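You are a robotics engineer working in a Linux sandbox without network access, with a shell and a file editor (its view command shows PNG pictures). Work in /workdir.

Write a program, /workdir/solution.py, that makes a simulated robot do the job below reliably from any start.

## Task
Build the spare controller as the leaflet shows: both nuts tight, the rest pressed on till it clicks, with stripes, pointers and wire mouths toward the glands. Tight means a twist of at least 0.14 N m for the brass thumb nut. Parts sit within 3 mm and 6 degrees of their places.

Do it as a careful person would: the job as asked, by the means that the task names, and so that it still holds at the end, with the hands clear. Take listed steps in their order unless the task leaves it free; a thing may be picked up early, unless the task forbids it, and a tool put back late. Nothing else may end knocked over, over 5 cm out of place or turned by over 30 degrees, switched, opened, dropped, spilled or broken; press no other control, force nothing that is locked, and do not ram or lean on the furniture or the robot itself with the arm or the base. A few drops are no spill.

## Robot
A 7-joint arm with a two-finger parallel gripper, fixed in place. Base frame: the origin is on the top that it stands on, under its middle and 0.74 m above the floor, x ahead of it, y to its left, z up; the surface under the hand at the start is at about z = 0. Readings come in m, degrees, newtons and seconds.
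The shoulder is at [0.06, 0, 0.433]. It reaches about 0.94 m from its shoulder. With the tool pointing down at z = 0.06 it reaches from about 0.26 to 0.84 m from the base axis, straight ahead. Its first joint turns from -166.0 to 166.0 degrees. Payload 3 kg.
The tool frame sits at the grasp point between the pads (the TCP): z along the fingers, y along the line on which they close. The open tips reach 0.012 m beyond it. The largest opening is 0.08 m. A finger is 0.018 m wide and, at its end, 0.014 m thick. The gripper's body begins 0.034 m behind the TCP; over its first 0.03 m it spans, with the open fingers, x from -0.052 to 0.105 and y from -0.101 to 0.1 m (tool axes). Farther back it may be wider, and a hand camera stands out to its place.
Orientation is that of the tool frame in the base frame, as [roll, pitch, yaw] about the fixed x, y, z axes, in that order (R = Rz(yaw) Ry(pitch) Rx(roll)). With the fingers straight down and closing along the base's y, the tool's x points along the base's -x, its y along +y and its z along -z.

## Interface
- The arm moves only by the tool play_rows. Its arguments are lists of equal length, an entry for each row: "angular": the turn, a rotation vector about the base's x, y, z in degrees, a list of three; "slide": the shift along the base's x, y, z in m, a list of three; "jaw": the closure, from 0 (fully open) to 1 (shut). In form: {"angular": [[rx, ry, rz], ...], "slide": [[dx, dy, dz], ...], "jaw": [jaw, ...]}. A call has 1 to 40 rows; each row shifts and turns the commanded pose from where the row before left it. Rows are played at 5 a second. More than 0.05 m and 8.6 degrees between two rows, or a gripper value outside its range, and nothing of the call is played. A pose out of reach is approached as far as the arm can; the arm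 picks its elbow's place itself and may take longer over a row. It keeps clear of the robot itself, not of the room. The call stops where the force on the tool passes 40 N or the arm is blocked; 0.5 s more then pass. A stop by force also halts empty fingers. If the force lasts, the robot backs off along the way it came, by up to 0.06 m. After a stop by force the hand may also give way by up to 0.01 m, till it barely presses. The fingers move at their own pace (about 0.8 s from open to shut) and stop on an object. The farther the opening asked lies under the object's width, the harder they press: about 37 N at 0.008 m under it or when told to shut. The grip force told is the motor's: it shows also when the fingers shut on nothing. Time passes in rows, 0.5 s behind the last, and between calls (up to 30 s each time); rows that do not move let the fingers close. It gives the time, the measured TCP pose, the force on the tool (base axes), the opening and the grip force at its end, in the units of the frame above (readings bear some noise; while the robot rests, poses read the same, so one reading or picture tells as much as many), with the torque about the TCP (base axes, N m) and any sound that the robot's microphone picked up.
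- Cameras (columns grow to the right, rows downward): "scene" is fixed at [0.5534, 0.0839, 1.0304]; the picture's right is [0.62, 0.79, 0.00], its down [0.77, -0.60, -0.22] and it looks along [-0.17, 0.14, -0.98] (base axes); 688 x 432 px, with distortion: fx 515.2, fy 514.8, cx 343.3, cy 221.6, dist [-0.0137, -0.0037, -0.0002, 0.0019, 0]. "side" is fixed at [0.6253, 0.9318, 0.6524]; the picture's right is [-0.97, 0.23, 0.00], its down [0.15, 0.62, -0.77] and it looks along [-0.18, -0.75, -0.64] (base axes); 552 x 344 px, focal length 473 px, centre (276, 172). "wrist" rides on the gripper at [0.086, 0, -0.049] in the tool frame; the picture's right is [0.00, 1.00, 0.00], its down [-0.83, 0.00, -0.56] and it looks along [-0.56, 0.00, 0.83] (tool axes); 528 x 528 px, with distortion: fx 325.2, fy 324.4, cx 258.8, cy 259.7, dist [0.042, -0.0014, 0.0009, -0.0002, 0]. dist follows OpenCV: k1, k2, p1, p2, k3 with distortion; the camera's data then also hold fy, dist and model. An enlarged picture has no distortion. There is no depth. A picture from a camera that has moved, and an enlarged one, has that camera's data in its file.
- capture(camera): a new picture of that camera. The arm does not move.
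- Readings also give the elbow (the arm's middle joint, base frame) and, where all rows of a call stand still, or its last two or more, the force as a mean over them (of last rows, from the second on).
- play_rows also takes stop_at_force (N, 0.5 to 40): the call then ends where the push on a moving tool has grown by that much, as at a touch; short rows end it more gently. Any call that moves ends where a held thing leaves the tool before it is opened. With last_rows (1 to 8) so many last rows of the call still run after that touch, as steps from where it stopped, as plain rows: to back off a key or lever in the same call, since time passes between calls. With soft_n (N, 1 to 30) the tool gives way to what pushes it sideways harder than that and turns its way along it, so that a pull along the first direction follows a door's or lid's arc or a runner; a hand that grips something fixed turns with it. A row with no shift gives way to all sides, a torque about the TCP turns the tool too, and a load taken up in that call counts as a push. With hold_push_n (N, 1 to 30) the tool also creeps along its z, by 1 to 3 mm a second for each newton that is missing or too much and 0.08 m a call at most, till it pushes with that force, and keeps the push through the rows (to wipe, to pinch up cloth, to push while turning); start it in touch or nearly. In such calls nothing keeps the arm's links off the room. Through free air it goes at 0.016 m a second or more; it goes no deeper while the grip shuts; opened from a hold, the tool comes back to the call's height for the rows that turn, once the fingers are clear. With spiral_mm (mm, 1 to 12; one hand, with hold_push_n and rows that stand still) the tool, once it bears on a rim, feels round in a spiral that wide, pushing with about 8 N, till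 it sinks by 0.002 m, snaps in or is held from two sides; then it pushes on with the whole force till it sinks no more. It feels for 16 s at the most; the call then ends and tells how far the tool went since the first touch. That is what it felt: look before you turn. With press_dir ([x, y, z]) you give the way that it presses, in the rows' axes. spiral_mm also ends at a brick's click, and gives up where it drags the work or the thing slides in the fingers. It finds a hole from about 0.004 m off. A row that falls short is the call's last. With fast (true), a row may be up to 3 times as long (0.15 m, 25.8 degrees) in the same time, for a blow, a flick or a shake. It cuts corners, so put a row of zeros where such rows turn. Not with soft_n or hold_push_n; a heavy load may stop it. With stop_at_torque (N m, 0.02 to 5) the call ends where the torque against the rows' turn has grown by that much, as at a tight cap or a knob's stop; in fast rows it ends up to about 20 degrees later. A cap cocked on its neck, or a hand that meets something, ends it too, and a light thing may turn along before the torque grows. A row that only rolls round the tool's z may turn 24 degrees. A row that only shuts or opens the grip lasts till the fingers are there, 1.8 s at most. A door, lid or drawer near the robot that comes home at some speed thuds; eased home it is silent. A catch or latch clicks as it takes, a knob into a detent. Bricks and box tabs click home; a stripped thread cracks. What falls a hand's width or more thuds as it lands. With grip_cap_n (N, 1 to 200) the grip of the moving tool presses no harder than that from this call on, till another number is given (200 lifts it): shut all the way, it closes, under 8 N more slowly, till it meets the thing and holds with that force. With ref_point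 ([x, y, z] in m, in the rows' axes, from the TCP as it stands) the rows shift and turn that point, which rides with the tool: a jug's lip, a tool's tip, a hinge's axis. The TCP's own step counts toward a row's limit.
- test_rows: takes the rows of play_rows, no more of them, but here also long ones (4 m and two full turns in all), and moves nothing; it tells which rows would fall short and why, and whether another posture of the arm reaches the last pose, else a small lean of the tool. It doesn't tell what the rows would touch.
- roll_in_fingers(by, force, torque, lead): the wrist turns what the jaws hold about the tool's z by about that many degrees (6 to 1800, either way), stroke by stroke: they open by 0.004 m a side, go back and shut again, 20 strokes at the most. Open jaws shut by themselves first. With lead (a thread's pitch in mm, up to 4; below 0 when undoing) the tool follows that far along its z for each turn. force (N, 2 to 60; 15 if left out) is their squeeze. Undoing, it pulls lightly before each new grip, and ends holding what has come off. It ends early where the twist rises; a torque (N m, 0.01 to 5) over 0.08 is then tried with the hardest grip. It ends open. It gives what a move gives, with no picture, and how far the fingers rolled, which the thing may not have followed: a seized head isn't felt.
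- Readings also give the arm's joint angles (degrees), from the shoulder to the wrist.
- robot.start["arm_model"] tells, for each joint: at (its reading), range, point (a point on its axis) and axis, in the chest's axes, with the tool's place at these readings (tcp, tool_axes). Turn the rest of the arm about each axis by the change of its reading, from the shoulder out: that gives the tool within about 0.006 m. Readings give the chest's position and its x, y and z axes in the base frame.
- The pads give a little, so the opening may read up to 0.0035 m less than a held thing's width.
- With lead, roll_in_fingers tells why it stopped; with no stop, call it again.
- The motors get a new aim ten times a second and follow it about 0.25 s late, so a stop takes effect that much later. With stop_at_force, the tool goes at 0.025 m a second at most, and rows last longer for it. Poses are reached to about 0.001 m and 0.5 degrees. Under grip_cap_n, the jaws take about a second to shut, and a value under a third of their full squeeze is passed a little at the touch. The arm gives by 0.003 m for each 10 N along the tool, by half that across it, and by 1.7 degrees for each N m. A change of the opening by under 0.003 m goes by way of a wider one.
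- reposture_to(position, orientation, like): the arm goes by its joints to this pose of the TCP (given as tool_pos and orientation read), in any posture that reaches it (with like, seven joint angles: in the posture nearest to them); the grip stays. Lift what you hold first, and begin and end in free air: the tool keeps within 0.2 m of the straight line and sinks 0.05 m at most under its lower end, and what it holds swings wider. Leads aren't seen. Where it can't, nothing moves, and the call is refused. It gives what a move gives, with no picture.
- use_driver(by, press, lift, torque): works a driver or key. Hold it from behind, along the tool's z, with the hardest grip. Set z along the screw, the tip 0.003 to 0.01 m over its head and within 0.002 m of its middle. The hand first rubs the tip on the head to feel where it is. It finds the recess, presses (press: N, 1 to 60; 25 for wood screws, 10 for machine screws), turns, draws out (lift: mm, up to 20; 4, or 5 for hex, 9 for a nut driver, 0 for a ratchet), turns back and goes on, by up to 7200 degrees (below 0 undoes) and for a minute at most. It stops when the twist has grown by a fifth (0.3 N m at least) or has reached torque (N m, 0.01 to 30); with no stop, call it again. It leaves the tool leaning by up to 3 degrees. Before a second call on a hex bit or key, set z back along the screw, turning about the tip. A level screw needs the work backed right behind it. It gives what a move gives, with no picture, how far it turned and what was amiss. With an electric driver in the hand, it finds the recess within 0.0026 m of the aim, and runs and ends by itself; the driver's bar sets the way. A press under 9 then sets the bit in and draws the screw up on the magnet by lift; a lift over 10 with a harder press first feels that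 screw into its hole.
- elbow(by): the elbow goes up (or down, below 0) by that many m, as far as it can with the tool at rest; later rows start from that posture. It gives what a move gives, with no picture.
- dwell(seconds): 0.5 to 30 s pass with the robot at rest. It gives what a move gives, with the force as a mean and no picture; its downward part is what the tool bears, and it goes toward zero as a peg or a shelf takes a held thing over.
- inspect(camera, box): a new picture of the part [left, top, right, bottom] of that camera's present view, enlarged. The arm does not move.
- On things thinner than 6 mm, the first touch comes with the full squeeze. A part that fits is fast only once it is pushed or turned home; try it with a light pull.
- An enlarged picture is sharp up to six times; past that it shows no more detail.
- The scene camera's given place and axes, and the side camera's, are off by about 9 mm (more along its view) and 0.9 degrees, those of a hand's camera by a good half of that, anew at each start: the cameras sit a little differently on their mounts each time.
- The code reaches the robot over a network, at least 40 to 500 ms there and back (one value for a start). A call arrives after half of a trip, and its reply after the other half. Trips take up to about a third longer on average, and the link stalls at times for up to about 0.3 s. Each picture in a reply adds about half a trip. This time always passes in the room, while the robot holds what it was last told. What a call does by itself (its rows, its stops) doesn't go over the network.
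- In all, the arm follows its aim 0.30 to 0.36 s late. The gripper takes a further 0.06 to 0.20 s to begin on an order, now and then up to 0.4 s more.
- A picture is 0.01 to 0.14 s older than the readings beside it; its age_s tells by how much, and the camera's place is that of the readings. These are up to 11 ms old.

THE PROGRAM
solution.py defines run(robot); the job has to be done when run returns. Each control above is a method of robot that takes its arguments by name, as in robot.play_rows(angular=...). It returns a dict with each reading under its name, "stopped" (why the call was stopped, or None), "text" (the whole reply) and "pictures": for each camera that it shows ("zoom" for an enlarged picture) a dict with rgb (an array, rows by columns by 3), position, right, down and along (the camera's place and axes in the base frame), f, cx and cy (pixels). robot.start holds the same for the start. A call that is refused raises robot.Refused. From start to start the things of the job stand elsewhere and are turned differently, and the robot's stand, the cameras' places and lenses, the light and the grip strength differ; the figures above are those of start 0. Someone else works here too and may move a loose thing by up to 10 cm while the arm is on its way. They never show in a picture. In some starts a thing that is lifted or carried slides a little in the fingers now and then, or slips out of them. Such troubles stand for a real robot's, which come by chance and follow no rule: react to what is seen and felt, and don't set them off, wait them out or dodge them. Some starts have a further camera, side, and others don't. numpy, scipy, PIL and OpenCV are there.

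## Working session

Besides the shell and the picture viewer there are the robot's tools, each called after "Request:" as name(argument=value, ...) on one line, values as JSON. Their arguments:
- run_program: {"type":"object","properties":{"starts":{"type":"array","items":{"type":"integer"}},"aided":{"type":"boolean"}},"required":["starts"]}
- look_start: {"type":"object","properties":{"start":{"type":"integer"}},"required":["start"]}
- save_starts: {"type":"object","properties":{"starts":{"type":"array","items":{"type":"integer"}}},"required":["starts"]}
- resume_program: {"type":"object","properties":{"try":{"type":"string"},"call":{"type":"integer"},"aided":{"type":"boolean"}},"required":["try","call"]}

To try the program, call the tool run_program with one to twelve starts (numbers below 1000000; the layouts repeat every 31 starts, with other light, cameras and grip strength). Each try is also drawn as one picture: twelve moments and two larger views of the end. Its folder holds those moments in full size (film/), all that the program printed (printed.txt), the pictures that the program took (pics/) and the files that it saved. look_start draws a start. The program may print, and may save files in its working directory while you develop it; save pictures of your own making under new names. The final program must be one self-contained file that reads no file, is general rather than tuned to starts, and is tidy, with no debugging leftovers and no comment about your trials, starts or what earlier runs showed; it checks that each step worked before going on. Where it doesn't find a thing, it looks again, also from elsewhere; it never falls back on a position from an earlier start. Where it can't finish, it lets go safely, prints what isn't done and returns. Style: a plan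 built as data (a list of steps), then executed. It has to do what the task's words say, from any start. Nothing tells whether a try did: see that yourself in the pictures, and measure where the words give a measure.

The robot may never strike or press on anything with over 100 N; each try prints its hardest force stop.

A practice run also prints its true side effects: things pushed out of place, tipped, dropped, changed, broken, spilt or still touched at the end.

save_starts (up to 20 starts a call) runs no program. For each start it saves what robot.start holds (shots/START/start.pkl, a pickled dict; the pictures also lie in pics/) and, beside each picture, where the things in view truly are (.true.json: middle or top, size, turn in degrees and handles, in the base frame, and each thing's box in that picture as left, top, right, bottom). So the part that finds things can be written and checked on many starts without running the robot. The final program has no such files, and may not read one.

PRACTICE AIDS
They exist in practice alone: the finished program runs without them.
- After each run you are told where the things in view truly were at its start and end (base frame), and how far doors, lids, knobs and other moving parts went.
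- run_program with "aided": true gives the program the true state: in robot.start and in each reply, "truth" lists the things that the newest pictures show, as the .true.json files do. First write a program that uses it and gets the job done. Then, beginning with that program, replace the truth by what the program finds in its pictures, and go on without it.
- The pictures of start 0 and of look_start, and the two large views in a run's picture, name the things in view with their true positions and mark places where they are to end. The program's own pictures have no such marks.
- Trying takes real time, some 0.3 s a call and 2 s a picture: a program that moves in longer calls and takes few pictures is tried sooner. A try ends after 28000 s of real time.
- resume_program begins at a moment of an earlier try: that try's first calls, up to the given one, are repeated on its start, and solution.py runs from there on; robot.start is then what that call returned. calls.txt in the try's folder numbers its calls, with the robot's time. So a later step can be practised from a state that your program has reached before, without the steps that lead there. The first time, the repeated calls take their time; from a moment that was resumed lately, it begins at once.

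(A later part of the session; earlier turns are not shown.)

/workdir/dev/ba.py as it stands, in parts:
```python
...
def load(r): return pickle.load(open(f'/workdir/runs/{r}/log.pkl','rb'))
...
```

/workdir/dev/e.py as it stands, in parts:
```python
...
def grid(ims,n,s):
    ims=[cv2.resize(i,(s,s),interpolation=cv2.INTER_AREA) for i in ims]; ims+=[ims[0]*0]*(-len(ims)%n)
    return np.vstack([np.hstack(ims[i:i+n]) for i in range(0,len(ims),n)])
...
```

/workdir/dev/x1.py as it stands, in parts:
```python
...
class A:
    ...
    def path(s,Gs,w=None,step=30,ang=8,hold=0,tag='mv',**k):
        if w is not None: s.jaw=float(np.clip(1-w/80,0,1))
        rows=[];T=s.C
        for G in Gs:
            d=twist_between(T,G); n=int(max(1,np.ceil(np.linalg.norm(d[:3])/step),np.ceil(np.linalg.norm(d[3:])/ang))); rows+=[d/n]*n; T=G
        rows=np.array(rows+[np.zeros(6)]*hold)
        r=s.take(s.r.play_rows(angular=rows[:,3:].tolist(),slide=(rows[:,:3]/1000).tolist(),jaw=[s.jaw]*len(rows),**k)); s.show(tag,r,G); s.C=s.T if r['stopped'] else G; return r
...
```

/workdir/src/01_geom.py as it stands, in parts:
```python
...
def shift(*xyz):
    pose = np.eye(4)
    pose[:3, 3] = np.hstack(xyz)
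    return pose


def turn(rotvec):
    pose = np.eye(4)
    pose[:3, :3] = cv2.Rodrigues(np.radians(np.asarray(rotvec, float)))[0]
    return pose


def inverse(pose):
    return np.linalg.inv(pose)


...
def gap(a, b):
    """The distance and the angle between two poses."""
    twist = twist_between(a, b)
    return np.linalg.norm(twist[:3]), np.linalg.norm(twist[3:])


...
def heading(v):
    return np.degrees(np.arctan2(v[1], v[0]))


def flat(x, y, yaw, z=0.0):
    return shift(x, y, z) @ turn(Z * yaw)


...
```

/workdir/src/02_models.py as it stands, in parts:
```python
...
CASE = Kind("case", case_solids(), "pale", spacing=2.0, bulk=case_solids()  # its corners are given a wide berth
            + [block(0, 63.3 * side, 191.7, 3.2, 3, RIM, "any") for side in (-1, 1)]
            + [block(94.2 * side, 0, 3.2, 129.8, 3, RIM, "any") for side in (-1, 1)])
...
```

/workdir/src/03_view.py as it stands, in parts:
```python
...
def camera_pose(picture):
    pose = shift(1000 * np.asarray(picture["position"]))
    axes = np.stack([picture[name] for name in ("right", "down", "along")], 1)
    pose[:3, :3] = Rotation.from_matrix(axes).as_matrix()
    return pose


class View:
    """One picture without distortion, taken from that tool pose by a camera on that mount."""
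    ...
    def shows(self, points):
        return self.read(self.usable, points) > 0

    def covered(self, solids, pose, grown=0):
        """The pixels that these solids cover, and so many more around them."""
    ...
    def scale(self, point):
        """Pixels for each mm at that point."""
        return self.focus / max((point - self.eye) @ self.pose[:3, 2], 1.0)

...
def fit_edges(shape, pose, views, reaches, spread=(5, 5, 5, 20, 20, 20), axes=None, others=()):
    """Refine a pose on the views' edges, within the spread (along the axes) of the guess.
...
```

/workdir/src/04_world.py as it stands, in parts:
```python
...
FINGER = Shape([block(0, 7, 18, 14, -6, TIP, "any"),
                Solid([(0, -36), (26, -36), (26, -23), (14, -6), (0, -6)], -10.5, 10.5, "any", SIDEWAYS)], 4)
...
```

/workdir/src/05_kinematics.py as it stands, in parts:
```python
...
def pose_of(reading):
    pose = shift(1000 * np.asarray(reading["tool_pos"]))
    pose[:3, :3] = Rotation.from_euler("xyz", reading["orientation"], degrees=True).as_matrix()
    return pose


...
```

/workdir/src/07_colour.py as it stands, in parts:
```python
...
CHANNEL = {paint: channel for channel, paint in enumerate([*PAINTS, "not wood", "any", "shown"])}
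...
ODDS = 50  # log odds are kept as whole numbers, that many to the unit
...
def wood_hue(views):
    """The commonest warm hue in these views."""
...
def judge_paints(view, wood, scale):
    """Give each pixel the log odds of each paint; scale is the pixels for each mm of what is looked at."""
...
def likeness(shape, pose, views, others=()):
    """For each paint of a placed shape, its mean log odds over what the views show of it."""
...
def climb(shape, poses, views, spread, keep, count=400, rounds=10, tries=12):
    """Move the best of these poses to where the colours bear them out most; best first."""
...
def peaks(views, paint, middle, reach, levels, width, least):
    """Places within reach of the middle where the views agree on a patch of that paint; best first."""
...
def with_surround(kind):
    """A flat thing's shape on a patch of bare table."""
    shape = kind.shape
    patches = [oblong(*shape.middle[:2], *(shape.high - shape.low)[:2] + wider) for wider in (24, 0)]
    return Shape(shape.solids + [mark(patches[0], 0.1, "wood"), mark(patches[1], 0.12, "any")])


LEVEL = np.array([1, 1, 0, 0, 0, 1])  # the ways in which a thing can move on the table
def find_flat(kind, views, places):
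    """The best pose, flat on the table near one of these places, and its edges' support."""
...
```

View /workdir/runs/056_start186/film.png

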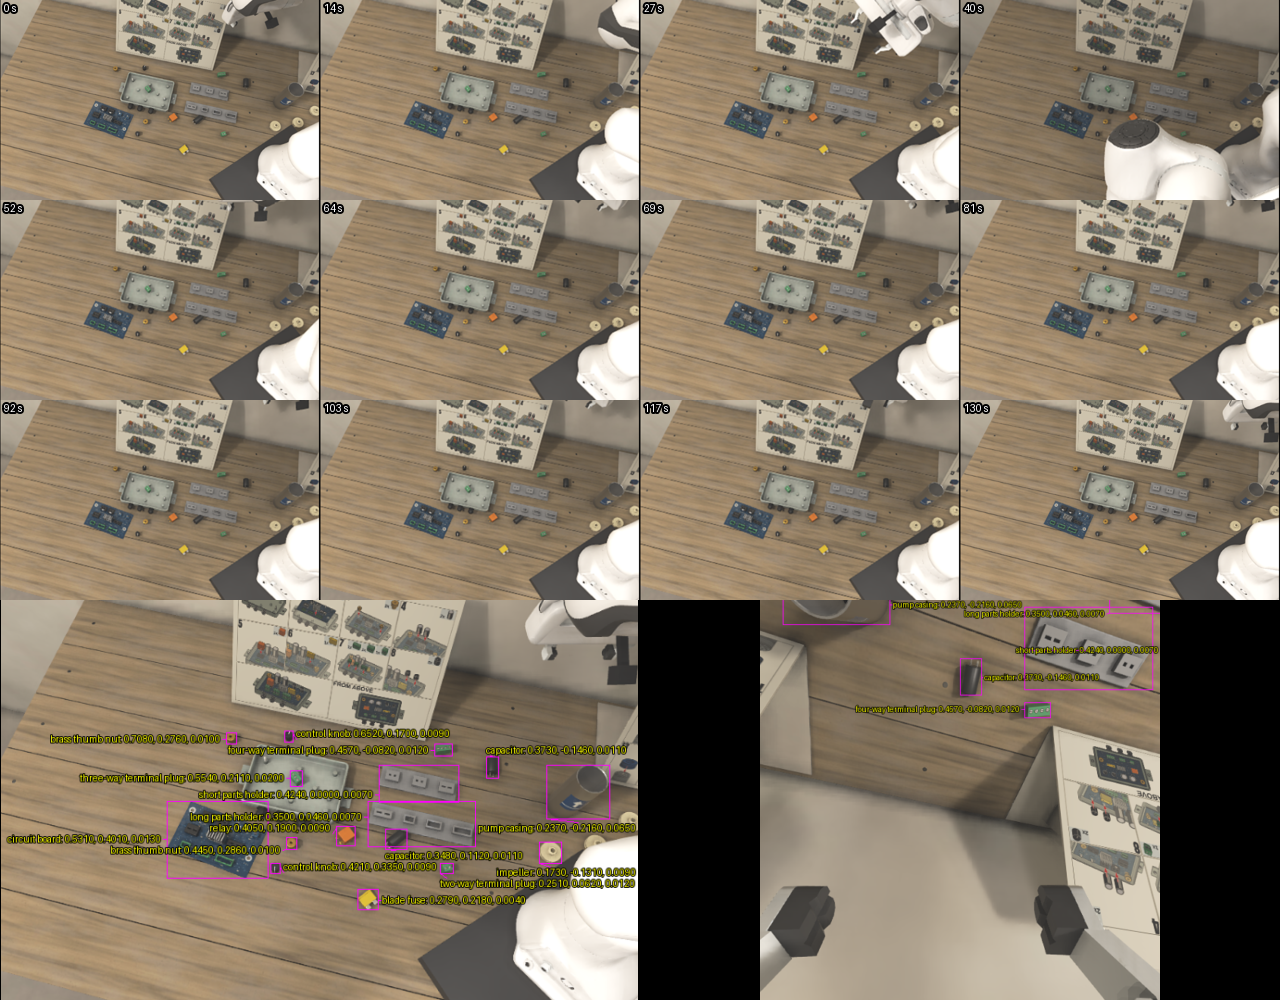

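```bash
cd /workdir && cmp solution.py keep/solution_052.py; awk '{printf "%s:%s:%s ",$1,$2,substr($4,1,4)}' runs/056_start186/calls.txt; echo; for f in runs/056_start186/pics/*.json; do echo $(basename $f) $(cut -c1-150 $f | tr -d '\n ' | cut -c1-150); done; ls runs/056_start186/film
```

```text
1:4.9:play 2:7.0:repo 3:7.5:capt 4:10.5:play 5:11.0:capt 6:14.1:play 7:14.6:capt 8:17.6:play 9:19.9:repo 10:20.5:capt 11:27.1:play 12:27.6:capt 13:30.6:play 14:31.1:capt 15:34.1:play 16:34.6:capt 17:37.6:play 18:39.8:repo 19:40.4:capt 20:45.0:play 21:51.6:play 22:54.2:repo 23:54.8:capt 24:57.5:play 25:59.9:play 26:60.4:capt 27:63.6:play 28:65.9:play 29:66.4:capt 30:69.5:play 31:71.6:play 32:72.1:capt 33:75.1:play 34:77.3:play 35:77.9:capt 36:80.7:play 37:82.9:play 38:83.4:capt 39:86.3:play 40:88.6:play 41:89.2:capt 42:92.0:play 43:94.2:play 44:94.8:capt 45:97.2:play 46:99.6:play 47:100.1:capt 48:103.1:play 49:105.7:play 50:106.2:capt 51:109.1:play 52:111.2:play 53:111.8:capt 54:114.7:play 55:116.9:play 56:117.3:capt 57:120.2:play 58:122.3:play 59:122.9:capt 60:125.3:play 61:126.8:play 62:129.4:play 
000_scene.json {"position":[0.1634,0.4075,0.9687],"right":[-0.53,-0.848,0.0],"down":[-0.7843,0.4903,-0.3801],"along":[0.3223,-0.2015,-0.925],"f":561
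000_side.json {"position":[0.6264,0.7797,0.7797],"right":[-0.9561,0.2932,0.0],"down":[0.2319,0.7561,-0.612],"along":[-0.1794,-0.5851,-0.7909],"f":4
000_wrist.json {"position":[0.4244,-0.147,0.3215],"right":[0.0021,1.0,-0.0006],"down":[0.8271,-0.0014,0.562],"along":[0.562,-0.0017,-0.8271],"f":325
004_wrist.json {"position":[-0.0021,-0.3994,0.4794],"right":[0.0068,0.9537,-0.3006],"down":[1.0,-0.007,0.0003],"along":[-0.0018,-0.3006,-0.9537],"f":
006_wrist.json {"position":[0.1681,-0.3653,0.48],"right":[-0.399,0.8681,-0.2955],"down":[0.9089,0.417,-0.0021],"along":[0.1214,-0.2695,-0.9553],"f":
009_wrist.json {"position":[0.3049,-0.2576,0.4787],"right":[-0.7266,0.6205,-0.2951],"down":[0.6501,0.7599,-0.0028],"along":[0.2225,-0.1938,-0.9555],"
013_wrist.json {"position":[0.3857,-0.105,0.4799],"right":[-0.9216,0.2525,-0.2951],"down":[0.2646,0.9644,-0.0013],"along":[0.2842,-0.0792,-0.9555],"f
016_wrist.json {"position":[0.3936,0.0679,0.4791],"right":[0.9418,0.1612,0.2952],"down":[0.168,-0.9858,0.0023],"along":[0.2913,0.0474,-0.9555],"f":3
018_wrist.json {"position":[0.3275,0.2277,0.4784],"right":[0.7861,0.5448,0.292],"down":[0.5695,-0.822,0.0004],"along":[0.2402,0.1659,-0.9564],"f":32
021_wrist.json {"position":[0.2019,0.3437,0.4788],"right":[0.484,0.8234,0.2961],"down":[0.8622,-0.5065,-0.001],"along":[0.1491,0.2558,-0.9552],"f":3
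025_wrist.json {"position":[0.0363,0.3985,0.4801],"right":[0.0919,0.951,0.2953],"down":[0.9954,-0.0952,-0.003],"along":[0.0253,0.2942,-0.9554],"f":3
031_wrist.json {"position":[0.4198,-0.062,0.4067],"right":[0.5016,0.8651,0.0025],"down":[0.715,-0.4162,0.5618],"along":[0.487,-0.2799,-0.8273],"f":3
035_wrist.json {"position":[0.2941,-0.2711,0.3579],"right":[0.4956,0.8685,0.0034],"down":[0.7175,-0.4117,0.5618],"along":[0.4893,-0.276,-0.8272],"f":
039_wrist.json {"position":[0.4998,-0.0743,0.3584],"right":[0.8651,0.5016,-0.0072],"down":[0.4183,-0.7135,0.5622],"along":[0.277,-0.4893,-0.8269],"f"
043_wrist.json {"position":[0.3137,-0.2613,0.3604],"right":[0.5059,0.8626,-0.0016],"down":[0.7149,-0.4182,0.5604],"along":[0.4826,-0.2847,-0.8282],"f
047_wrist.json {"position":[0.5051,-0.0765,0.3593],"right":[0.87,0.4931,-0.0077],"down":[0.4114,-0.717,0.5626],"along":[0.2719,-0.4927,-0.8266],"f":
051_wrist.json {"position":[0.3225,-0.2619,0.3618],"right":[0.5067,0.8621,0.001],"down":[0.7145,-0.4206,0.559],"along":[0.4824,-0.2826,-0.8291],"f":
055_wrist.json {"position":[0.5043,-0.0829,0.3589],"right":[0.8656,0.5007,-0.0104],"down":[0.4196,-0.7137,0.5609],"along":[0.2733,-0.4899,-0.8278],"f
059_wrist.json {"position":[0.4036,-0.1282,0.3585],"right":[0.5013,0.8652,0.001],"down":[0.7163,-0.4157,0.5605],"along":[0.4854,-0.2803,-0.8282],"f":
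063_wrist.json {"position":[0.3257,-0.238,0.3578],"right":[0.5027,0.8645,0.0003],"down":[0.7174,-0.4173,0.5579],"along":[0.4824,-0.2803,-0.83],"f":3
067_wrist.json {"position":[0.5298,-0.0481,0.3612],"right":[0.8639,0.5035,-0.0057],"down":[0.4199,-0.714,0.5603],"along":[0.2781,-0.4864,-0.8283],"f"
071_wrist.json {"position":[0.3434,-0.2377,0.3584],"right":[0.4995,0.8663,-0.0025],"down":[0.7166,-0.4115,0.5632],"along":[0.4869,-0.2832,-0.8263],"f
075_wrist.json {"position":[0.5294,-0.0594,0.3578],"right":[0.8544,0.5191,-0.0229],"down":[0.4436,-0.7057,0.5526],"along":[0.2707,-0.4823,-0.8331],"f
078_wrist.json {"position":[0.3846,-0.1654,0.3639],"right":[0.5016,0.8651,0.0068],"down":[0.7157,-0.4194,0.5585],"along":[0.486,-0.2753,-0.8294],"f":
00_0s.png
01_14s.png
02_27s.png
03_40s.png
04_52s.png
05_64s.png
06_69s.png
07_81s.png
08_92s.png
09_103s.png
10_117s.png
11_130s.png
```

Request:
save_starts(starts=[186])

```text
shots/186: start.pkl, pics/000_scene.true.json, pics/000_wrist.true.json, pics/000_side.true.json
```

```bash
cd /workdir && sed -n 1,208p src/07_colour.py; cd dev; export OMP_NUM_THREADS=1; cat > c1.py <<'E'
from e import *
import json
def survey_of(run):
    d=f'/workdir/runs/{run}/pics/'; j0=json.load(open(d+'000_wrist.json'))
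    st=pickle.load(open('/workdir/shots/0/start.pkl','rb')); mount=inverse(pose_of(st))@camera_pose(st['pictures']['wrist']); V=[]
    for f in sorted(glob.glob(d+'*_wrist.json'),key=lambda f:int(os.path.basename(f).split('_')[0]))[1:9]:
        p=json.load(open(f)); p['rgb']=cv2.imread(f[:-4]+'png')[:,:,::-1].copy(); v=View(p,camera_pose(p)@inverse(mount),mount)
        for s in (0,180): v.usable[v.covered(FINGER.solids,v.tool@turn(Z*s)@shift(0,40,0),v.focus/25)]=0
        V.append(v)
    w=wood_hue(V)
    for v in V: judge_paints(v,w,v.focus/480)
    return V,w
if __name__=='__main__':
    V,w=survey_of('056_start186'); print('wood',w)
    P=peaks(V,'pale',(300,0),700,[10],80,0.5); print([(round(float(s),2),p[:2].round().tolist()) for s,p in P])
    pose,sup=find_flat(CASE,V,[p for _,p in P][:12]); print(pose[:3,3],heading(pose[:3,0]),sup)
    pose,sup=find_flat(CASE,V,[np.array([548,216,10.])]); print(pose[:3,3],heading(pose[:3,0]),sup)
    ims=[v.rgb[:,:,::-1] for v in V[2:7]]+[np.uint8(np.clip(128+60*v.paint_odds[...,[CHANNEL['pale'],CHANNEL['pale'],CHANNEL['wood']]].astype(float)/ODDS,0,255)) for v in V[2:7]]
    cv2.imwrite('/tmp/p.png',grid(ims,5,330))
E
time python3 c1.py
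```

```text
# ---------------------------------------------------------------- colours and the search for poses

# How each paint looks beside the table's wood, in logarithms of (red / green, green / blue, lightness):
# the two ends of its range, its spread in hue and in lightness, and its share of a picture.
PAINTS = {
    "wood": ((0.025, 0.045, 0.1), (-0.03, -0.06, -0.3), 0.022, 0.2, 0.6),
    "paper": ((-0.03, -0.04, 0.1), (-0.06, -0.08, 0.1), 0.02, 0.3, 0.06),
    "pale": ((-0.14, -0.12, 0.2), (-0.125, -0.125, -0.2), 0.02, 0.2, 0.12),
    "grey": ((-0.09, -0.18, 0.1), (-0.085, -0.16, -0.15), 0.02, 0.2, 0.04),
    "black": ((-0.09, -0.15, -0.9), (-0.08, -0.15, -0.45), 0.03, 0.15, 0.01),
    "white": ((-0.085, -0.14, 0.4), (-0.085, -0.14, 0.8), 0.03, 0.2, 0.005),
    "steel": ((-0.09, -0.14, 0.4), (-0.02, -0.04, -0.05), 0.04, 0.25, 0.005),
    "blue": ((-0.45, -0.42, -0.55), (-0.19, -0.26, -0.25), 0.04, 0.4, 0.03),
    "green": ((-0.62, 0.19, 0.0), (-0.28, 0.0, 0.0), 0.04, 0.45, 0.005),
    "yellow": ((0.02, 1.0, 0.2), (-0.03, 0.4, 0.2), 0.05, 0.45, 0.003),
    "brass": ((0.14, 0.5, 0.0), (0.1, 0.22, 0.0), 0.04, 0.45, 0.003),
    "orange": ((0.43, 0.53, 0.0), (0.27, 0.1, 0.0), 0.04, 0.45, 0.003),
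}
CHANNEL = {paint: channel for channel, paint in enumerate([*PAINTS, "not wood", "any", "shown"])}
TONE_LOW, TONE_STEP, TONE_COUNTS = np.array([-0.9, -0.7, -1.6]), np.array([0.01, 0.0125, 0.1]), (160, 180, 30)
ODDS = 50  # log odds are kept as whole numbers, that many to the unit


def tones(rgb):
    red, green, blue = np.moveaxis(np.log(rgb + np.float32(4)), -1, 0)
    return np.stack([red - green, green - blue, (red + green + blue) / 3], -1)


def wood_hue(views):
    """The commonest warm hue in these views."""
    hues = np.concatenate([tones(view.blurred(2))[view.usable > 0][::7, :2] for view in views])
    warm = hues[hues.sum(1) > np.percentile(hues.sum(1), 55)]
    hue = np.median(warm, 0)
    for _ in range(5):
        hue = hues[np.linalg.norm(hues - hue, axis=1) < 0.05].mean(0)
    return hue


@functools.cache
def odds_table():
    """For each step of tone, the log odds of each channel."""
    table = np.zeros((*TONE_COUNTS, len(CHANNEL)), np.int8)
    for sheet, red in zip(table, range(TONE_COUNTS[0])):
        tone, densities = np.dstack([np.full(TONE_COUNTS[1:], red), *np.indices(TONE_COUNTS[1:])]) * TONE_STEP + TONE_LOW, []
        for one, other, hue_spread, light_spread, _ in PAINTS.values():
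            spread = np.array([hue_spread, hue_spread, light_spread])
            off, span = (tone - one) / spread, np.subtract(other, one) / spread
            off -= np.clip(off @ span / (span @ span), 0, 1)[..., None] * span
            volume = 15.7 * spread.prod() * (1 + np.linalg.norm(span) / 2.5)
            densities.append((1 + (off ** 2).sum(2) / 12) ** -7.5 / volume)
        overall = np.dstack(densities) @ [paint[-1] for paint in PAINTS.values()] + 0.02
        odds = np.minimum(np.log(np.dstack(densities) / overall[..., None] + 0.1), 2.3)
        sheet[:] = np.round(ODDS * np.dstack([odds, np.minimum(-0.7 - odds[..., 0], 1.2), 0 * overall, overall > 0]))
    return table


def judge_paints(view, wood, scale):
    """Give each pixel the log odds of each paint; scale is the pixels for each mm of what is looked at."""
    image = view.blurred(0.7)
    tone = tones(image)
    on_board = (tone[..., 0] < wood[0] - 0.17) & (tone[..., 1] < wood[1] - 0.21)  # which is darker than the wood
    coarse = cv2.resize(40 * (tone[..., 2] + np.float32(0.6) * on_board), None,
                        fx=0.25 / scale, fy=0.25 / scale, interpolation=cv2.INTER_AREA)
    around = cv2.medianBlur(np.pad(coarse.astype(np.uint8), 8, "reflect"), 17)[8:-8, 8:-8].astype(np.float32)
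    tone[..., 2] -= cv2.resize(around, tuple(view.size)) / 40
    steps = np.clip((tone - np.r_[wood, 0] - TONE_LOW) / TONE_STEP + 0.5, 0, np.subtract(TONE_COUNTS, 1)).astype(int)
    odds = odds_table()[steps[..., 0], steps[..., 1], steps[..., 2]]
    glare = (image > 247).any(2)
    odds[glare, :len(PAINTS)] = np.maximum(odds[glare, :len(PAINTS)], 0)
    odds[glare, CHANNEL["black"]], odds[glare, CHANNEL["not wood"]] = -ODDS, 0
    odds[view.usable == 0] = 0
    view.paint_odds, view.range = odds, view.focus / scale


def paint_scores(skin, poses, views, others=()):
    """How well the views' colours bear out a shape at each pose, for each of its samples.

    What the others (placed shapes) hide from a view doesn't count."""
    poses = np.asarray(poses)
    scores = np.zeros((len(poses), len(skin.points)), np.float32)
    points = np.float32(np.c_[skin.points, np.ones(len(skin.points))].T)
    for view in views:
        eyes = np.einsum("nji,nj->ni", poses[:, :3, :3], view.eye - poses[:, :3, 3])
        facing = np.maximum(0, np.float32(unit(eyes - skin.points.mean(0))) @ skin.normals.T)
        for (shape, place), n in itertools.product(others, range(len(poses))):
            back, front = inverse(place), np.flatnonzero(facing[n])
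            lifted = apply(back @ poses[n], skin.points[front] + 0.2 * skin.normals[front])
            facing[n, front] *= ~shape.hides(lifted, apply(back, view.eye))
        cameras = np.float32(view.lens @ (inverse(view.pose) @ poses)[:, :3]).transpose(1, 0, 2)
        across, down, depth = (cameras.reshape(-1, 4) @ points).reshape(3, len(poses), -1)
        near = 1 / np.maximum(depth, 1)
        columns, rows = (np.clip(one * near + 0.5, 0, int(most) - 1).astype(np.int32)
                         for one, most in zip((across, down), view.size))
        odds = view.paint_odds.take((rows * int(view.size[0]) + columns) * len(CHANNEL) + skin.channels)
        scores += facing * np.minimum(np.float32(view.range) * near, 1.3) ** 2 * odds
    return scores * (skin.area / ODDS / max(1, len(views)))


@functools.cache
def painted_skin(shape, count):
    """About that many samples on a shape's faces, each with its paint's channel."""
    area = len(shape.skin(3.0).points) * 9.0 / count
    skin = shape.skin(float(np.sqrt(area)))
    return SimpleNamespace(points=skin.points.astype(np.float32), normals=skin.normals.astype(np.float32),
                           channels=np.int32([CHANNEL[paint] for paint in skin.paints]), area=area)


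def likeness(shape, pose, views, others=()):
    """For each paint of a placed shape, its mean log odds over what the views show of it."""
    skin, others = painted_skin(shape, 3000), [(shape, pose), *others]
    plain = SimpleNamespace(**{**vars(skin), "channels": np.full_like(skin.channels, CHANNEL["shown"])})
    scores, shown = (np.bincount(skin.channels, paint_scores(one, [pose], views, others)[0], len(CHANNEL))
                     for one in (skin, plain))
    return dict(zip(CHANNEL, scores / (shown + 10)))


def jiggled(poses, middle, twists):
    """Each pose shifted, and turned about the shape's middle, by its twist."""
    moved = poses.copy()
    moved[:, :3, :3] = Rotation.from_rotvec(twists[:, 3:], degrees=True).as_matrix() @ poses[:, :3, :3]
    moved[:, :3, 3] += twists[:, :3] + (poses[:, :3, :3] - moved[:, :3, :3]) @ middle
    return moved


def climb(shape, poses, views, spread, keep, count=400, rounds=10, tries=12):
    """Move the best of these poses to where the colours bear them out most; best first."""
    skin, chance = painted_skin(shape, count), np.random.default_rng(0)
    scores = paint_scores(skin, poses, views).sum(1)
    for kept, size in zip(np.geomspace(*keep, rounds).round().astype(int), np.geomspace(1, 0.2, rounds)):
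        best = np.argsort(-scores)[:kept]
        poses, scores = poses[best], scores[best]
        twists = chance.normal(size=(len(poses), tries, 6)) * spread * size
        twists[:, 0] = 0
        moved = jiggled(poses.repeat(tries, 0), shape.middle, twists.reshape(-1, 6))
        results = paint_scores(skin, moved, views).sum(1).reshape(-1, tries)
        poses, scores = moved[results.argmax(1) + tries * np.arange(len(poses))], results.max(1)
    best = np.argsort(-scores)
    return poses[best], scores[best]


def peaks(views, paint, middle, reach, levels, width, least):
    """Places within reach of the middle where the views agree on a patch of that paint; best first."""
    step = width / 4
    corner, cells = np.asarray(middle[:2]) - reach, int(2 * reach / step) + 1
    sums = np.zeros((len(levels), cells, cells, 2), np.float32)
    for view in views:
        box = (2 * round(0.35 * width * view.focus / view.range) + 1,) * 2
        odds = cv2.blur(cv2.blur(np.maximum(view.paint_odds[..., CHANNEL[paint]] / np.float32(ODDS), -1), box), box)
        image = np.dstack([odds * view.usable, view.usable]).astype(np.float32)
        for total, level in zip(sums, levels):
            grid = view.lens @ view.pose[:3, :3].T @ np.c_[X * step, Y * step, np.r_[corner, level] - view.eye]
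            total += cv2.warpPerspective(image, grid, (cells, cells), flags=cv2.INTER_LINEAR | cv2.WARP_INVERSE_MAP)
    strengths = (sums[..., 0] - 0.5) / (sums[..., 1] + 0.5)
    strength = cv2.GaussianBlur(strengths.max(0), (0, 0), 0.7)
    rows, columns = np.nonzero((strength == cv2.dilate(strength, np.ones((7, 7)))) & (strength > least))
    found = [(strength[r, c], np.r_[corner + (c * step, r * step), levels[strengths[:, r, c].argmax()]])
             for r, c in zip(rows, columns)]
    return sorted(found, key=lambda peak: -peak[0])


@functools.cache
def with_surround(kind):
    """A flat thing's shape on a patch of bare table."""
    shape = kind.shape
    patches = [oblong(*shape.middle[:2], *(shape.high - shape.low)[:2] + wider) for wider in (24, 0)]
    return Shape(shape.solids + [mark(patches[0], 0.1, "wood"), mark(patches[1], 0.12, "any")])


LEVEL = np.array([1, 1, 0, 0, 0, 1])  # the ways in which a thing can move on the table


def find_flat(kind, views, places):
    """The best pose, flat on the table near one of these places, and its edges' support."""
    shape, middle, guesses, fits = with_surround(kind), kind.centre * (1, 1, 0), [], []
    for place in places:
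        showing = sorted((view for view in views if view.shows(place)), key=lambda view: -view.scale(place))[:6]
        poses = np.array([flat(*place[:2], yaw) @ shift(-middle) for yaw in range(0, 360, 15)])
        poses, scores = climb(shape, poses, showing, 14 * LEVEL, (12, 1), 700)
        guesses.append((scores[0], poses[0], showing))
    for _, guess, showing in sorted(guesses, key=lambda guess: -guess[0]):
        if len(fits) < 4 and all(gap(guess, pose)[0] > 30 for pose, _ in fits):
            ways = []
            for pose in (guess, guess @ shift(middle) @ turn(Z * 180) @ shift(-middle)):
                pose = climb(shape, pose[None], showing, 5 * LEVEL, (1, 1), 2500, 8, 20)[0][0]
                pose, support = fit_edges(kind.shape, pose, showing, (5, 3, 2, 1.5), 5 * LEVEL + 1e-3)
                paints = likeness(kind.shape, pose, showing)
                ways.append((sum(paints.values()) + 10 * support.mean(), pose, support.mean() * (paints[kind.paint] > 0)))
            fits.append(max(ways, key=lambda way: way[0])[1:])
    return max(fits, key=lambda fit: fit[1], default=(None, 0.0))


def find_loose(kind, views, places):
    """As find_flat, but the board may also lie aslant on other things."""
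    fits = [find_flat(kind, views, places)]
    for place in places[:2] if kind is BOARD and fits[0][1] < 0.3 else ():
        showing = sorted((view for view in views if view.shows(place)), key=lambda view: -view.scale(place))[:4]
        poses = np.array([flat(*place[:2], yaw, z) for yaw in range(0, 360, 15) for z in (8, 24)])
        poses = climb(kind.shape, poses, showing, np.array([12, 12, 5, 5, 5, 10]), (36, 4), 900, 18)[0]
        for pose in distinct(kind, poses, 2):
            for way in (pose, pose @ turn(Z * 180)):
                way = climb(kind.shape, way[None], showing, np.full(6, 2.5), (1, 1), 3000, 10, 20)[0][0]
                way, support = fit_edges(kind.shape, way, showing, (6, 4, 3, 2, 1.5), (5, 5, 5, 5, 5, 5))
                fits.append((way, 0.85 * support.mean() * (likeness(kind.shape, way, showing)[kind.paint] > 0)))
    return max(fits, key=lambda fit: fit[1])


wood [0.13 0.23]
[(1.47, [500.0, 180.0]), (1.3, [700.0, 40.0]), (1.13, [140.0, -500.0]), (1.02, [680.0, -140.0]), (0.81, [720.0, -580.0]), (0.77, [960.0, -160.0]), (0.75, [1000.0, 120.0]), (0.74, [940.0, -300.0]), (0.74, [580.0, -640.0]), (0.73, [840.0, -440.0])]
[538.87 206.04  -0.  ] -134.9284451463884 0.09028535639055495
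[538.89 206.04  -0.  ] -134.89522261885529 0.0882267200570707
real	0m5.469s
user	0m3.569s
sys	0m0.713s
```

```bash
cd /workdir/dev; export OMP_NUM_THREADS=1; cat > c2.py <<'E'
from c1 import *
runs=[os.path.basename(r) for p in ('056','051','050','048') for r in sorted(glob.glob(f'/workdir/runs/{p}_*')) if len(glob.glob(r+'/pics/*_wrist.png'))>9]
for r in runs[int(sys.argv[1])::2]:
    V,w=survey_of(r); kind=CASE
    places=[p for _,p in peaks(V,'pale',(300,0),700,[10],80,0.5)][:12]
    shape, middle, guesses, fits = with_surround(kind), kind.centre * (1, 1, 0), [], []
    for place in places:
        showing = sorted((view for view in V if view.shows(place)), key=lambda view: -view.scale(place))[:6]
        poses = np.array([flat(*place[:2], yaw) @ shift(-middle) for yaw in range(0, 360, 15)])
        poses, scores = climb(shape, poses, showing, 14 * LEVEL, (12, 1), 700)
        guesses.append((scores[0], poses[0], showing))
    out=[]
    for sc, guess, showing in sorted(guesses, key=lambda guess: -guess[0]):
        if len(fits) < 4 and all(gap(guess, pose)[0] > 30 for pose in fits):
            ways = []
            for pose in (guess, guess @ shift(middle) @ turn(Z * 180) @ shift(-middle)):
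                pose = climb(shape, pose[None], showing, 5 * LEVEL, (1, 1), 2500, 8, 20)[0][0]
                pose, support = fit_edges(kind.shape, pose, showing, (5, 3, 2, 1.5), 5 * LEVEL + 1e-3)
                paints = likeness(kind.shape, pose, showing)
                ways.append((sum(paints.values()) + 10 * support.mean(), pose, support.mean(),paints))
            m,pose,s,paints=max(ways, key=lambda way: way[0]); fits.append(pose); wd=likeness(shape,pose,showing)['wood']
            out.append(f"({pose[0,3]:.0f},{pose[1,3]:.0f},{heading(pose[:3,0]):.0f}) c{sc/1000:.0f} s{s:.2f} p{paints['pale']:.1f} k{paints['black']:.1f} w{wd:.1f}"+(f" d{abs(ways[0][0]-ways[1][0]):.1f}" if not out else ''))
    print(r[-3:],' | '.join(out),flush=True)
E
(timeout 150 python3 c2.py 0 > /tmp/a.txt 2>&1 &  timeout 150 python3 c2.py 1 > /tmp/b.txt 2>&1; wait); cat /tmp/a.txt /tmp/b.txt
```

```text
180 (551,212,-135) c43 s0.14 p1.9 k1.4 w0.3 d1.9 | (175,-476,39) c22 s0.05 p1.0 k-0.5 w-1.3 | (212,-500,-20) c21 s0.03 p1.1 k0.1 w-1.2 | (765,66,-116) c19 s0.04 p1.3 k-1.4 w-1.3
182 (432,51,-46) c36 s0.07 p1.5 k-0.2 w0.3 d1.8 | (79,723,-23) c21 s0.01 p1.3 k-0.5 w-1.4 | (487,744,-45) c20 s0.00 p1.6 k-0.9 w-1.9 | (484,319,132) c19 s0.03 p0.9 k-1.3 w-0.8
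184 (547,144,-135) c52 s0.09 p1.9 k1.3 w0.1 d3.3 | (-240,438,-52) c27 s0.00 p1.2 k-0.9 w-1.5 | (621,-96,-95) c26 s0.03 p1.5 k-1.1 w-1.4 | (805,32,2) c23 s0.03 p1.5 k-1.1 w-1.8
186 (539,206,-135) c36 s0.09 p1.6 k1.0 w0.1 d2.9 | (184,-476,45) c25 s0.08 p1.2 k-0.9 w-1.0 | (696,-6,-95) c23 s0.03 p1.5 k-1.0 w-1.4 | (629,-101,136) c21 s0.03 p1.2 k-1.4 w-1.0
188 (404,281,1) c56 s0.17 p1.9 k1.6 w0.4 d3.8 | (-280,689,95) c31 s0.00 p1.7 k-1.1 w-1.6 | (145,745,-59) c22 s0.01 p1.4 k-0.9 w-1.0 | (580,747,113) c18 s0.03 p1.5 k-0.8 w-2.0
170 (548,82,-135) c46 s0.11 p1.7 k0.6 w0.1 d2.3 | (734,-129,-59) c18 s0.04 p1.3 k-0.8 w-1.3 | (827,-384,-134) c17 s0.05 p1.4 k-0.3 w-1.4 | (866,-522,77) c14 s0.01 p1.4 k0.0 w-2.0
173 (508,276,-0) c52 s0.19 p2.0 k0.9 w0.4 d2.9 | (-208,559,2) c28 s0.02 p1.3 k0.2 w-1.0 | (64,737,34) c22 s0.00 p1.4 k-0.7 w-1.2 | (-263,654,-84) c22 s0.00 p1.3 k0.0 w-2.2
175 (463,17,-44) c33 s0.13 p1.6 k-0.2 w0.1 d1.7 | (645,671,173) c20 s0.00 p1.6 k-1.0 w-1.5 | (915,253,-85) c17 s0.04 p1.4 k-0.8 w-1.8 | (261,-617,50) c13 s0.01 p0.9 k-0.4 w-1.3
178 (459,343,-0) c49 s0.09 p2.0 k0.3 w0.1 d2.3 | (-260,618,-81) c25 s0.00 p1.3 k0.0 w-2.0 | (462,723,-12) c20 s0.03 p1.6 k-0.6 w-2.1 | (488,525,173) c17 s0.04 p1.1 k-0.8 w-1.3
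190 (359,280,-0) c55 s0.20 p1.8 k1.5 w0.4 d3.8 | (-271,739,-86) c23 s0.01 p1.3 k-0.6 w-1.5 | (298,486,-176) c19 s0.08 p0.8 k-1.3 w-0.5 | (128,712,1) c18 s0.01 p1.1 k-0.8 w-0.7
157 (406,288,0) c55 s0.17 p1.9 k1.3 w0.3 d3.4 | (-269,635,-90) c30 s0.03 p1.5 k0.0 w-1.2 | (-143,722,-3) c26 s0.01 p1.6 k-0.3 w-1.1 | (129,734,23) c25 s0.00 p1.6 k-1.0 w-1.0
159 (360,285,0) c57 s0.19 p1.9 k1.7 w0.3 d3.7 | (315,493,-176) c12 s0.08 p0.7 k-1.3 w-0.7 | (555,-464,-146) c6 s0.01 p0.5 k-0.6 w-1.5
161 (334,438,-90) c51 s0.12 p1.9 k1.2 w0.4 d3.7 | (610,418,-42) c18 s0.03 p1.1 k-0.8 w-1.4 | (751,474,134) c17 s0.03 p1.2 k-1.1 w-1.7 | (608,-339,154) c11 s0.03 p0.9 k-0.3 w-1.2
163 (459,-59,-45) c48 s0.17 p1.9 k1.1 w0.3 d3.0 | (68,705,-21) c24 s0.00 p1.5 k-0.6 w-1.9 | (885,479,-25) c18 s0.01 p1.6 k-0.7 w-1.7 | (394,677,-174) c17 s0.00 p1.1 k-1.0 w-1.2
165 (623,148,-135) c47 s0.12 p2.0 k1.4 w0.3 d3.7 | (-235,355,117) c28 s0.00 p1.0 k-0.8 w-1.8 | (947,-249,-87) c20 s0.03 p1.6 k-0.4 w-1.6 | (-95,395,46) c18 s0.00 p1.0 k-0.7 w-1.7
167 (360,335,-0) c42 s0.14 p1.7 k0.9 w0.3 d3.8 | (-309,682,-90) c19 s0.04 p1.3 k0.0 w-1.2 | (142,719,127) c18 s0.03 p1.2 k-0.2 w-1.7 | (247,604,59) c16 s0.04 p1.1 k-0.8 w-1.5
150 (361,287,0) c61 s0.15 p2.0 k1.4 w0.3 d3.7 | (153,732,3) c21 s0.01 p1.3 k-0.2 w-0.9 | (361,504,180) c17 s0.04 p0.9 k-1.2 w-0.9 | (654,709,-72) c17 s0.03 p1.2 k-1.1 w-1.7
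152 (515,287,0) c49 s0.13 p1.8 k1.3 w0.3 d4.0 | (-265,686,-83) c28 s0.00 p1.5 k-0.6 w-1.8 | (-42,-557,-179) c17 s0.01 p0.9 k-0.6 w-1.2 | (113,-488,44) c13 s0.01 p0.8 k-0.5 w-1.4
155 (554,213,-135) c40 s0.13 p1.8 k1.5 w0.2 d3.4 | (-241,468,-72) c25 s0.01 p1.0 k-0.7 w-1.2 | (739,39,-108) c15 s0.03 p1.0 k-1.5 w-1.2
171 (233,-361,-90) c53 s0.17 p1.9 k0.8 w0.2 d2.2 | (483,-433,2) c25 s0.03 p1.4 k-0.6 w-1.3 | (535,364,-87) c22 s0.01 p1.3 k-0.5 w-1.2 | (708,-140,-41) c22 s0.01 p1.4 k-1.0 w-1.3
199 (552,148,-135) c50 s0.17 p1.9 k1.0 w0.3 d3.2
181 (366,282,0) c57 s0.15 p1.9 k1.2 w0.2 d3.0 | (375,651,-174) c26 s0.03 p1.4 k-1.0 w-1.2 | (592,671,177) c25 s0.03 p1.6 k-0.3 w-1.3 | (151,721,2) c24 s0.01 p1.4 k-0.6 w-0.7
183 (518,289,-0) c49 s0.15 p1.9 k1.6 w0.3 d4.1 | (-268,690,-82) c33 s0.00 p1.9 k0.0 w-2.2 | (107,734,-1) c27 s0.00 p1.6 k-0.7 w-0.7 | (64,770,-83) c27 s0.00 p1.7 k-1.2 w-1.1
185 (353,290,1) c54 s0.13 p1.8 k1.0 w0.4 d3.1 | (-277,754,-82) c23 s0.00 p1.4 k-0.3 w-1.5 | (181,714,-1) c22 s0.01 p1.3 k0.1 w-1.1 | (386,569,90) c17 s0.02 p1.0 k-0.8 w-1.3
187 (549,213,-135) c44 s0.10 p1.8 k1.2 w0.4 d2.6 | (942,95,59) c14 s0.03 p1.0 k-1.3 w-1.6 | (793,130,-111) c13 s0.04 p1.0 k-1.5 w-1.2
231 (458,17,-45) c45 s0.16 p1.8 k1.4 w0.4 d3.1 | (124,698,-43) c20 s0.00 p1.2 k-0.5 w-1.2 | (734,640,-7) c19 s0.00 p1.6 k-1.1 w-1.5 | (951,243,138) c19 s0.03 p1.5 k0.4 w-1.8
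172 (455,334,-0) c51 s0.12 p1.9 k1.1 w0.3 d3.7 | (-248,623,109) c29 s0.00 p1.5 k-0.8 w-1.3 | (441,611,-36) c16 s0.03 p1.1 k-0.9 w-1.5
174 (284,-369,-91) c56 s0.11 p1.9 k0.6 w0.4 d2.5 | (512,-420,88) c21 s0.04 p1.2 k-1.1 w-1.2 | (747,143,-32) c20 s0.00 p1.3 k-0.9 w-1.2 | (611,406,74) c20 s0.00 p1.4 k-1.0 w-2.0
176 (620,211,-135) c39 s0.10 p1.8 k1.8 w0.4 d3.8 | (203,-514,47) c28 s0.03 p1.2 k-0.8 w-1.0 | (722,-436,73) c22 s0.00 p1.6 k-1.1 w-1.7 | (690,1,37) c21 s0.03 p1.2 k-0.3 w-0.8
179 (546,145,-135) c50 s0.14 p1.9 k1.4 w0.3 d3.3 | (715,-66,99) c27 s0.03 p1.7 k-1.2 w-1.6 | (657,-140,33) c23 s0.03 p1.3 k0.1 w-1.2 | (-50,371,-29) c23 s0.00 p1.0 k-0.7 w-1.4
200 (457,20,-46) c45 s0.17 p1.8 k1.3 w0.3 d2.3 | (119,699,-40) c22 s0.00 p1.4 k-0.4 w-1.2 | (628,638,172) c22 s0.00 p1.8 k-1.0 w-1.9 | (431,699,18) c21 s0.00 p1.5 k-1.0 w-1.0
158 (409,332,-0) c55 s0.19 p1.9 k1.6 w0.3 d4.1 | (-261,618,-90) c28 s0.04 p1.3 k-0.5 w-0.8 | (686,738,0) c17 s0.04 p1.4 k-0.7 w-1.9 | (454,619,-37) c17 s0.03 p1.2 k-0.7 w-1.7
160 (416,335,-0) c53 s0.11 p1.9 k1.3 w0.2 d3.5 | (-278,654,98) c33 s0.00 p1.7 k-1.0 w-1.4 | (436,625,-37) c22 s0.02 p1.5 k-0.8 w-1.7 | (660,702,116) c19 s0.03 p1.5 k-0.9 w-1.7
162 (463,236,-0) c47 s0.22 p1.8 k1.3 w0.4 d3.0 | (-248,590,118) c29 s0.01 p1.5 k-0.7 w-1.4 | (-280,689,95) c29 s0.00 p1.7 k-0.9 w-1.9 | (101,756,-148) c28 s0.00 p1.8 k-1.2 w-1.8
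164 (415,285,0) c57 s0.20 p2.0 k1.3 w0.3 d3.5 | (-259,616,-90) c25 s0.04 p1.1 k-0.7 w-1.2 | (468,546,78) c22 s0.03 p1.3 k-0.4 w-1.1 | (127,722,1) c20 s0.01 p1.2 k-0.7 w-0.6
166 (311,333,-0) c56 s0.15 p1.9 k1.3 w0.1 d3.2 | (324,564,-3) c21 s0.04 p1.2 k-1.9 w-0.8 | (472,723,-2) c17 s0.05 p1.4 k-1.0 w-2.0
149 (545,205,-135) c39 s0.09 p1.8 k1.0 w0.4 d1.5 | (756,74,59) c21 s0.03 p1.3 k-1.9 w-1.4 | (855,91,61) c21 s0.03 p1.5 k-1.4 w-2.2 | (192,-467,42) c18 s0.04 p0.8 k-0.9 w-1.0
151 (420,53,-45) c42 s0.19 p1.9 k1.6 w0.2 d3.0 | (82,726,-29) c27 s0.01 p1.6 k-0.6 w-1.2 | (658,707,-7) c22 s0.01 p2.0 k0.1 w-1.9 | (548,795,-66) c21 s0.00 p1.8 k-1.3 w-1.7
154 (360,283,-0) c55 s0.13 p1.8 k1.2 w0.3 d3.2 | (326,516,177) c17 s0.03 p0.9 k-1.1 w-1.1 | (485,724,121) c17 s0.03 p1.3 k-1.0 w-1.9 | (322,664,-180) c16 s0.02 p1.2 k-1.0 w-1.7
156 (551,211,-135) c40 s0.11 p1.8 k1.5 w0.3 d3.3 | (202,-480,-113) c25 s0.03 p1.3 k-1.2 w-1.3 | (69,-627,83) c25 s0.03 p1.2 k-0.0 w-1.4 | (659,-340,-86) c24 s0.00 p1.5 k-1.0 w-1.3
177 (259,334,1) c54 s0.19 p1.8 k1.7 w0.3 d3.3 | (247,600,61) c26 s0.04 p1.6 k-0.9 w-1.5 | (151,706,5) c23 s0.03 p1.4 k-1.2 w-2.0 | (370,660,115) c20 s0.02 p1.4 k-1.0 w-1.7
```

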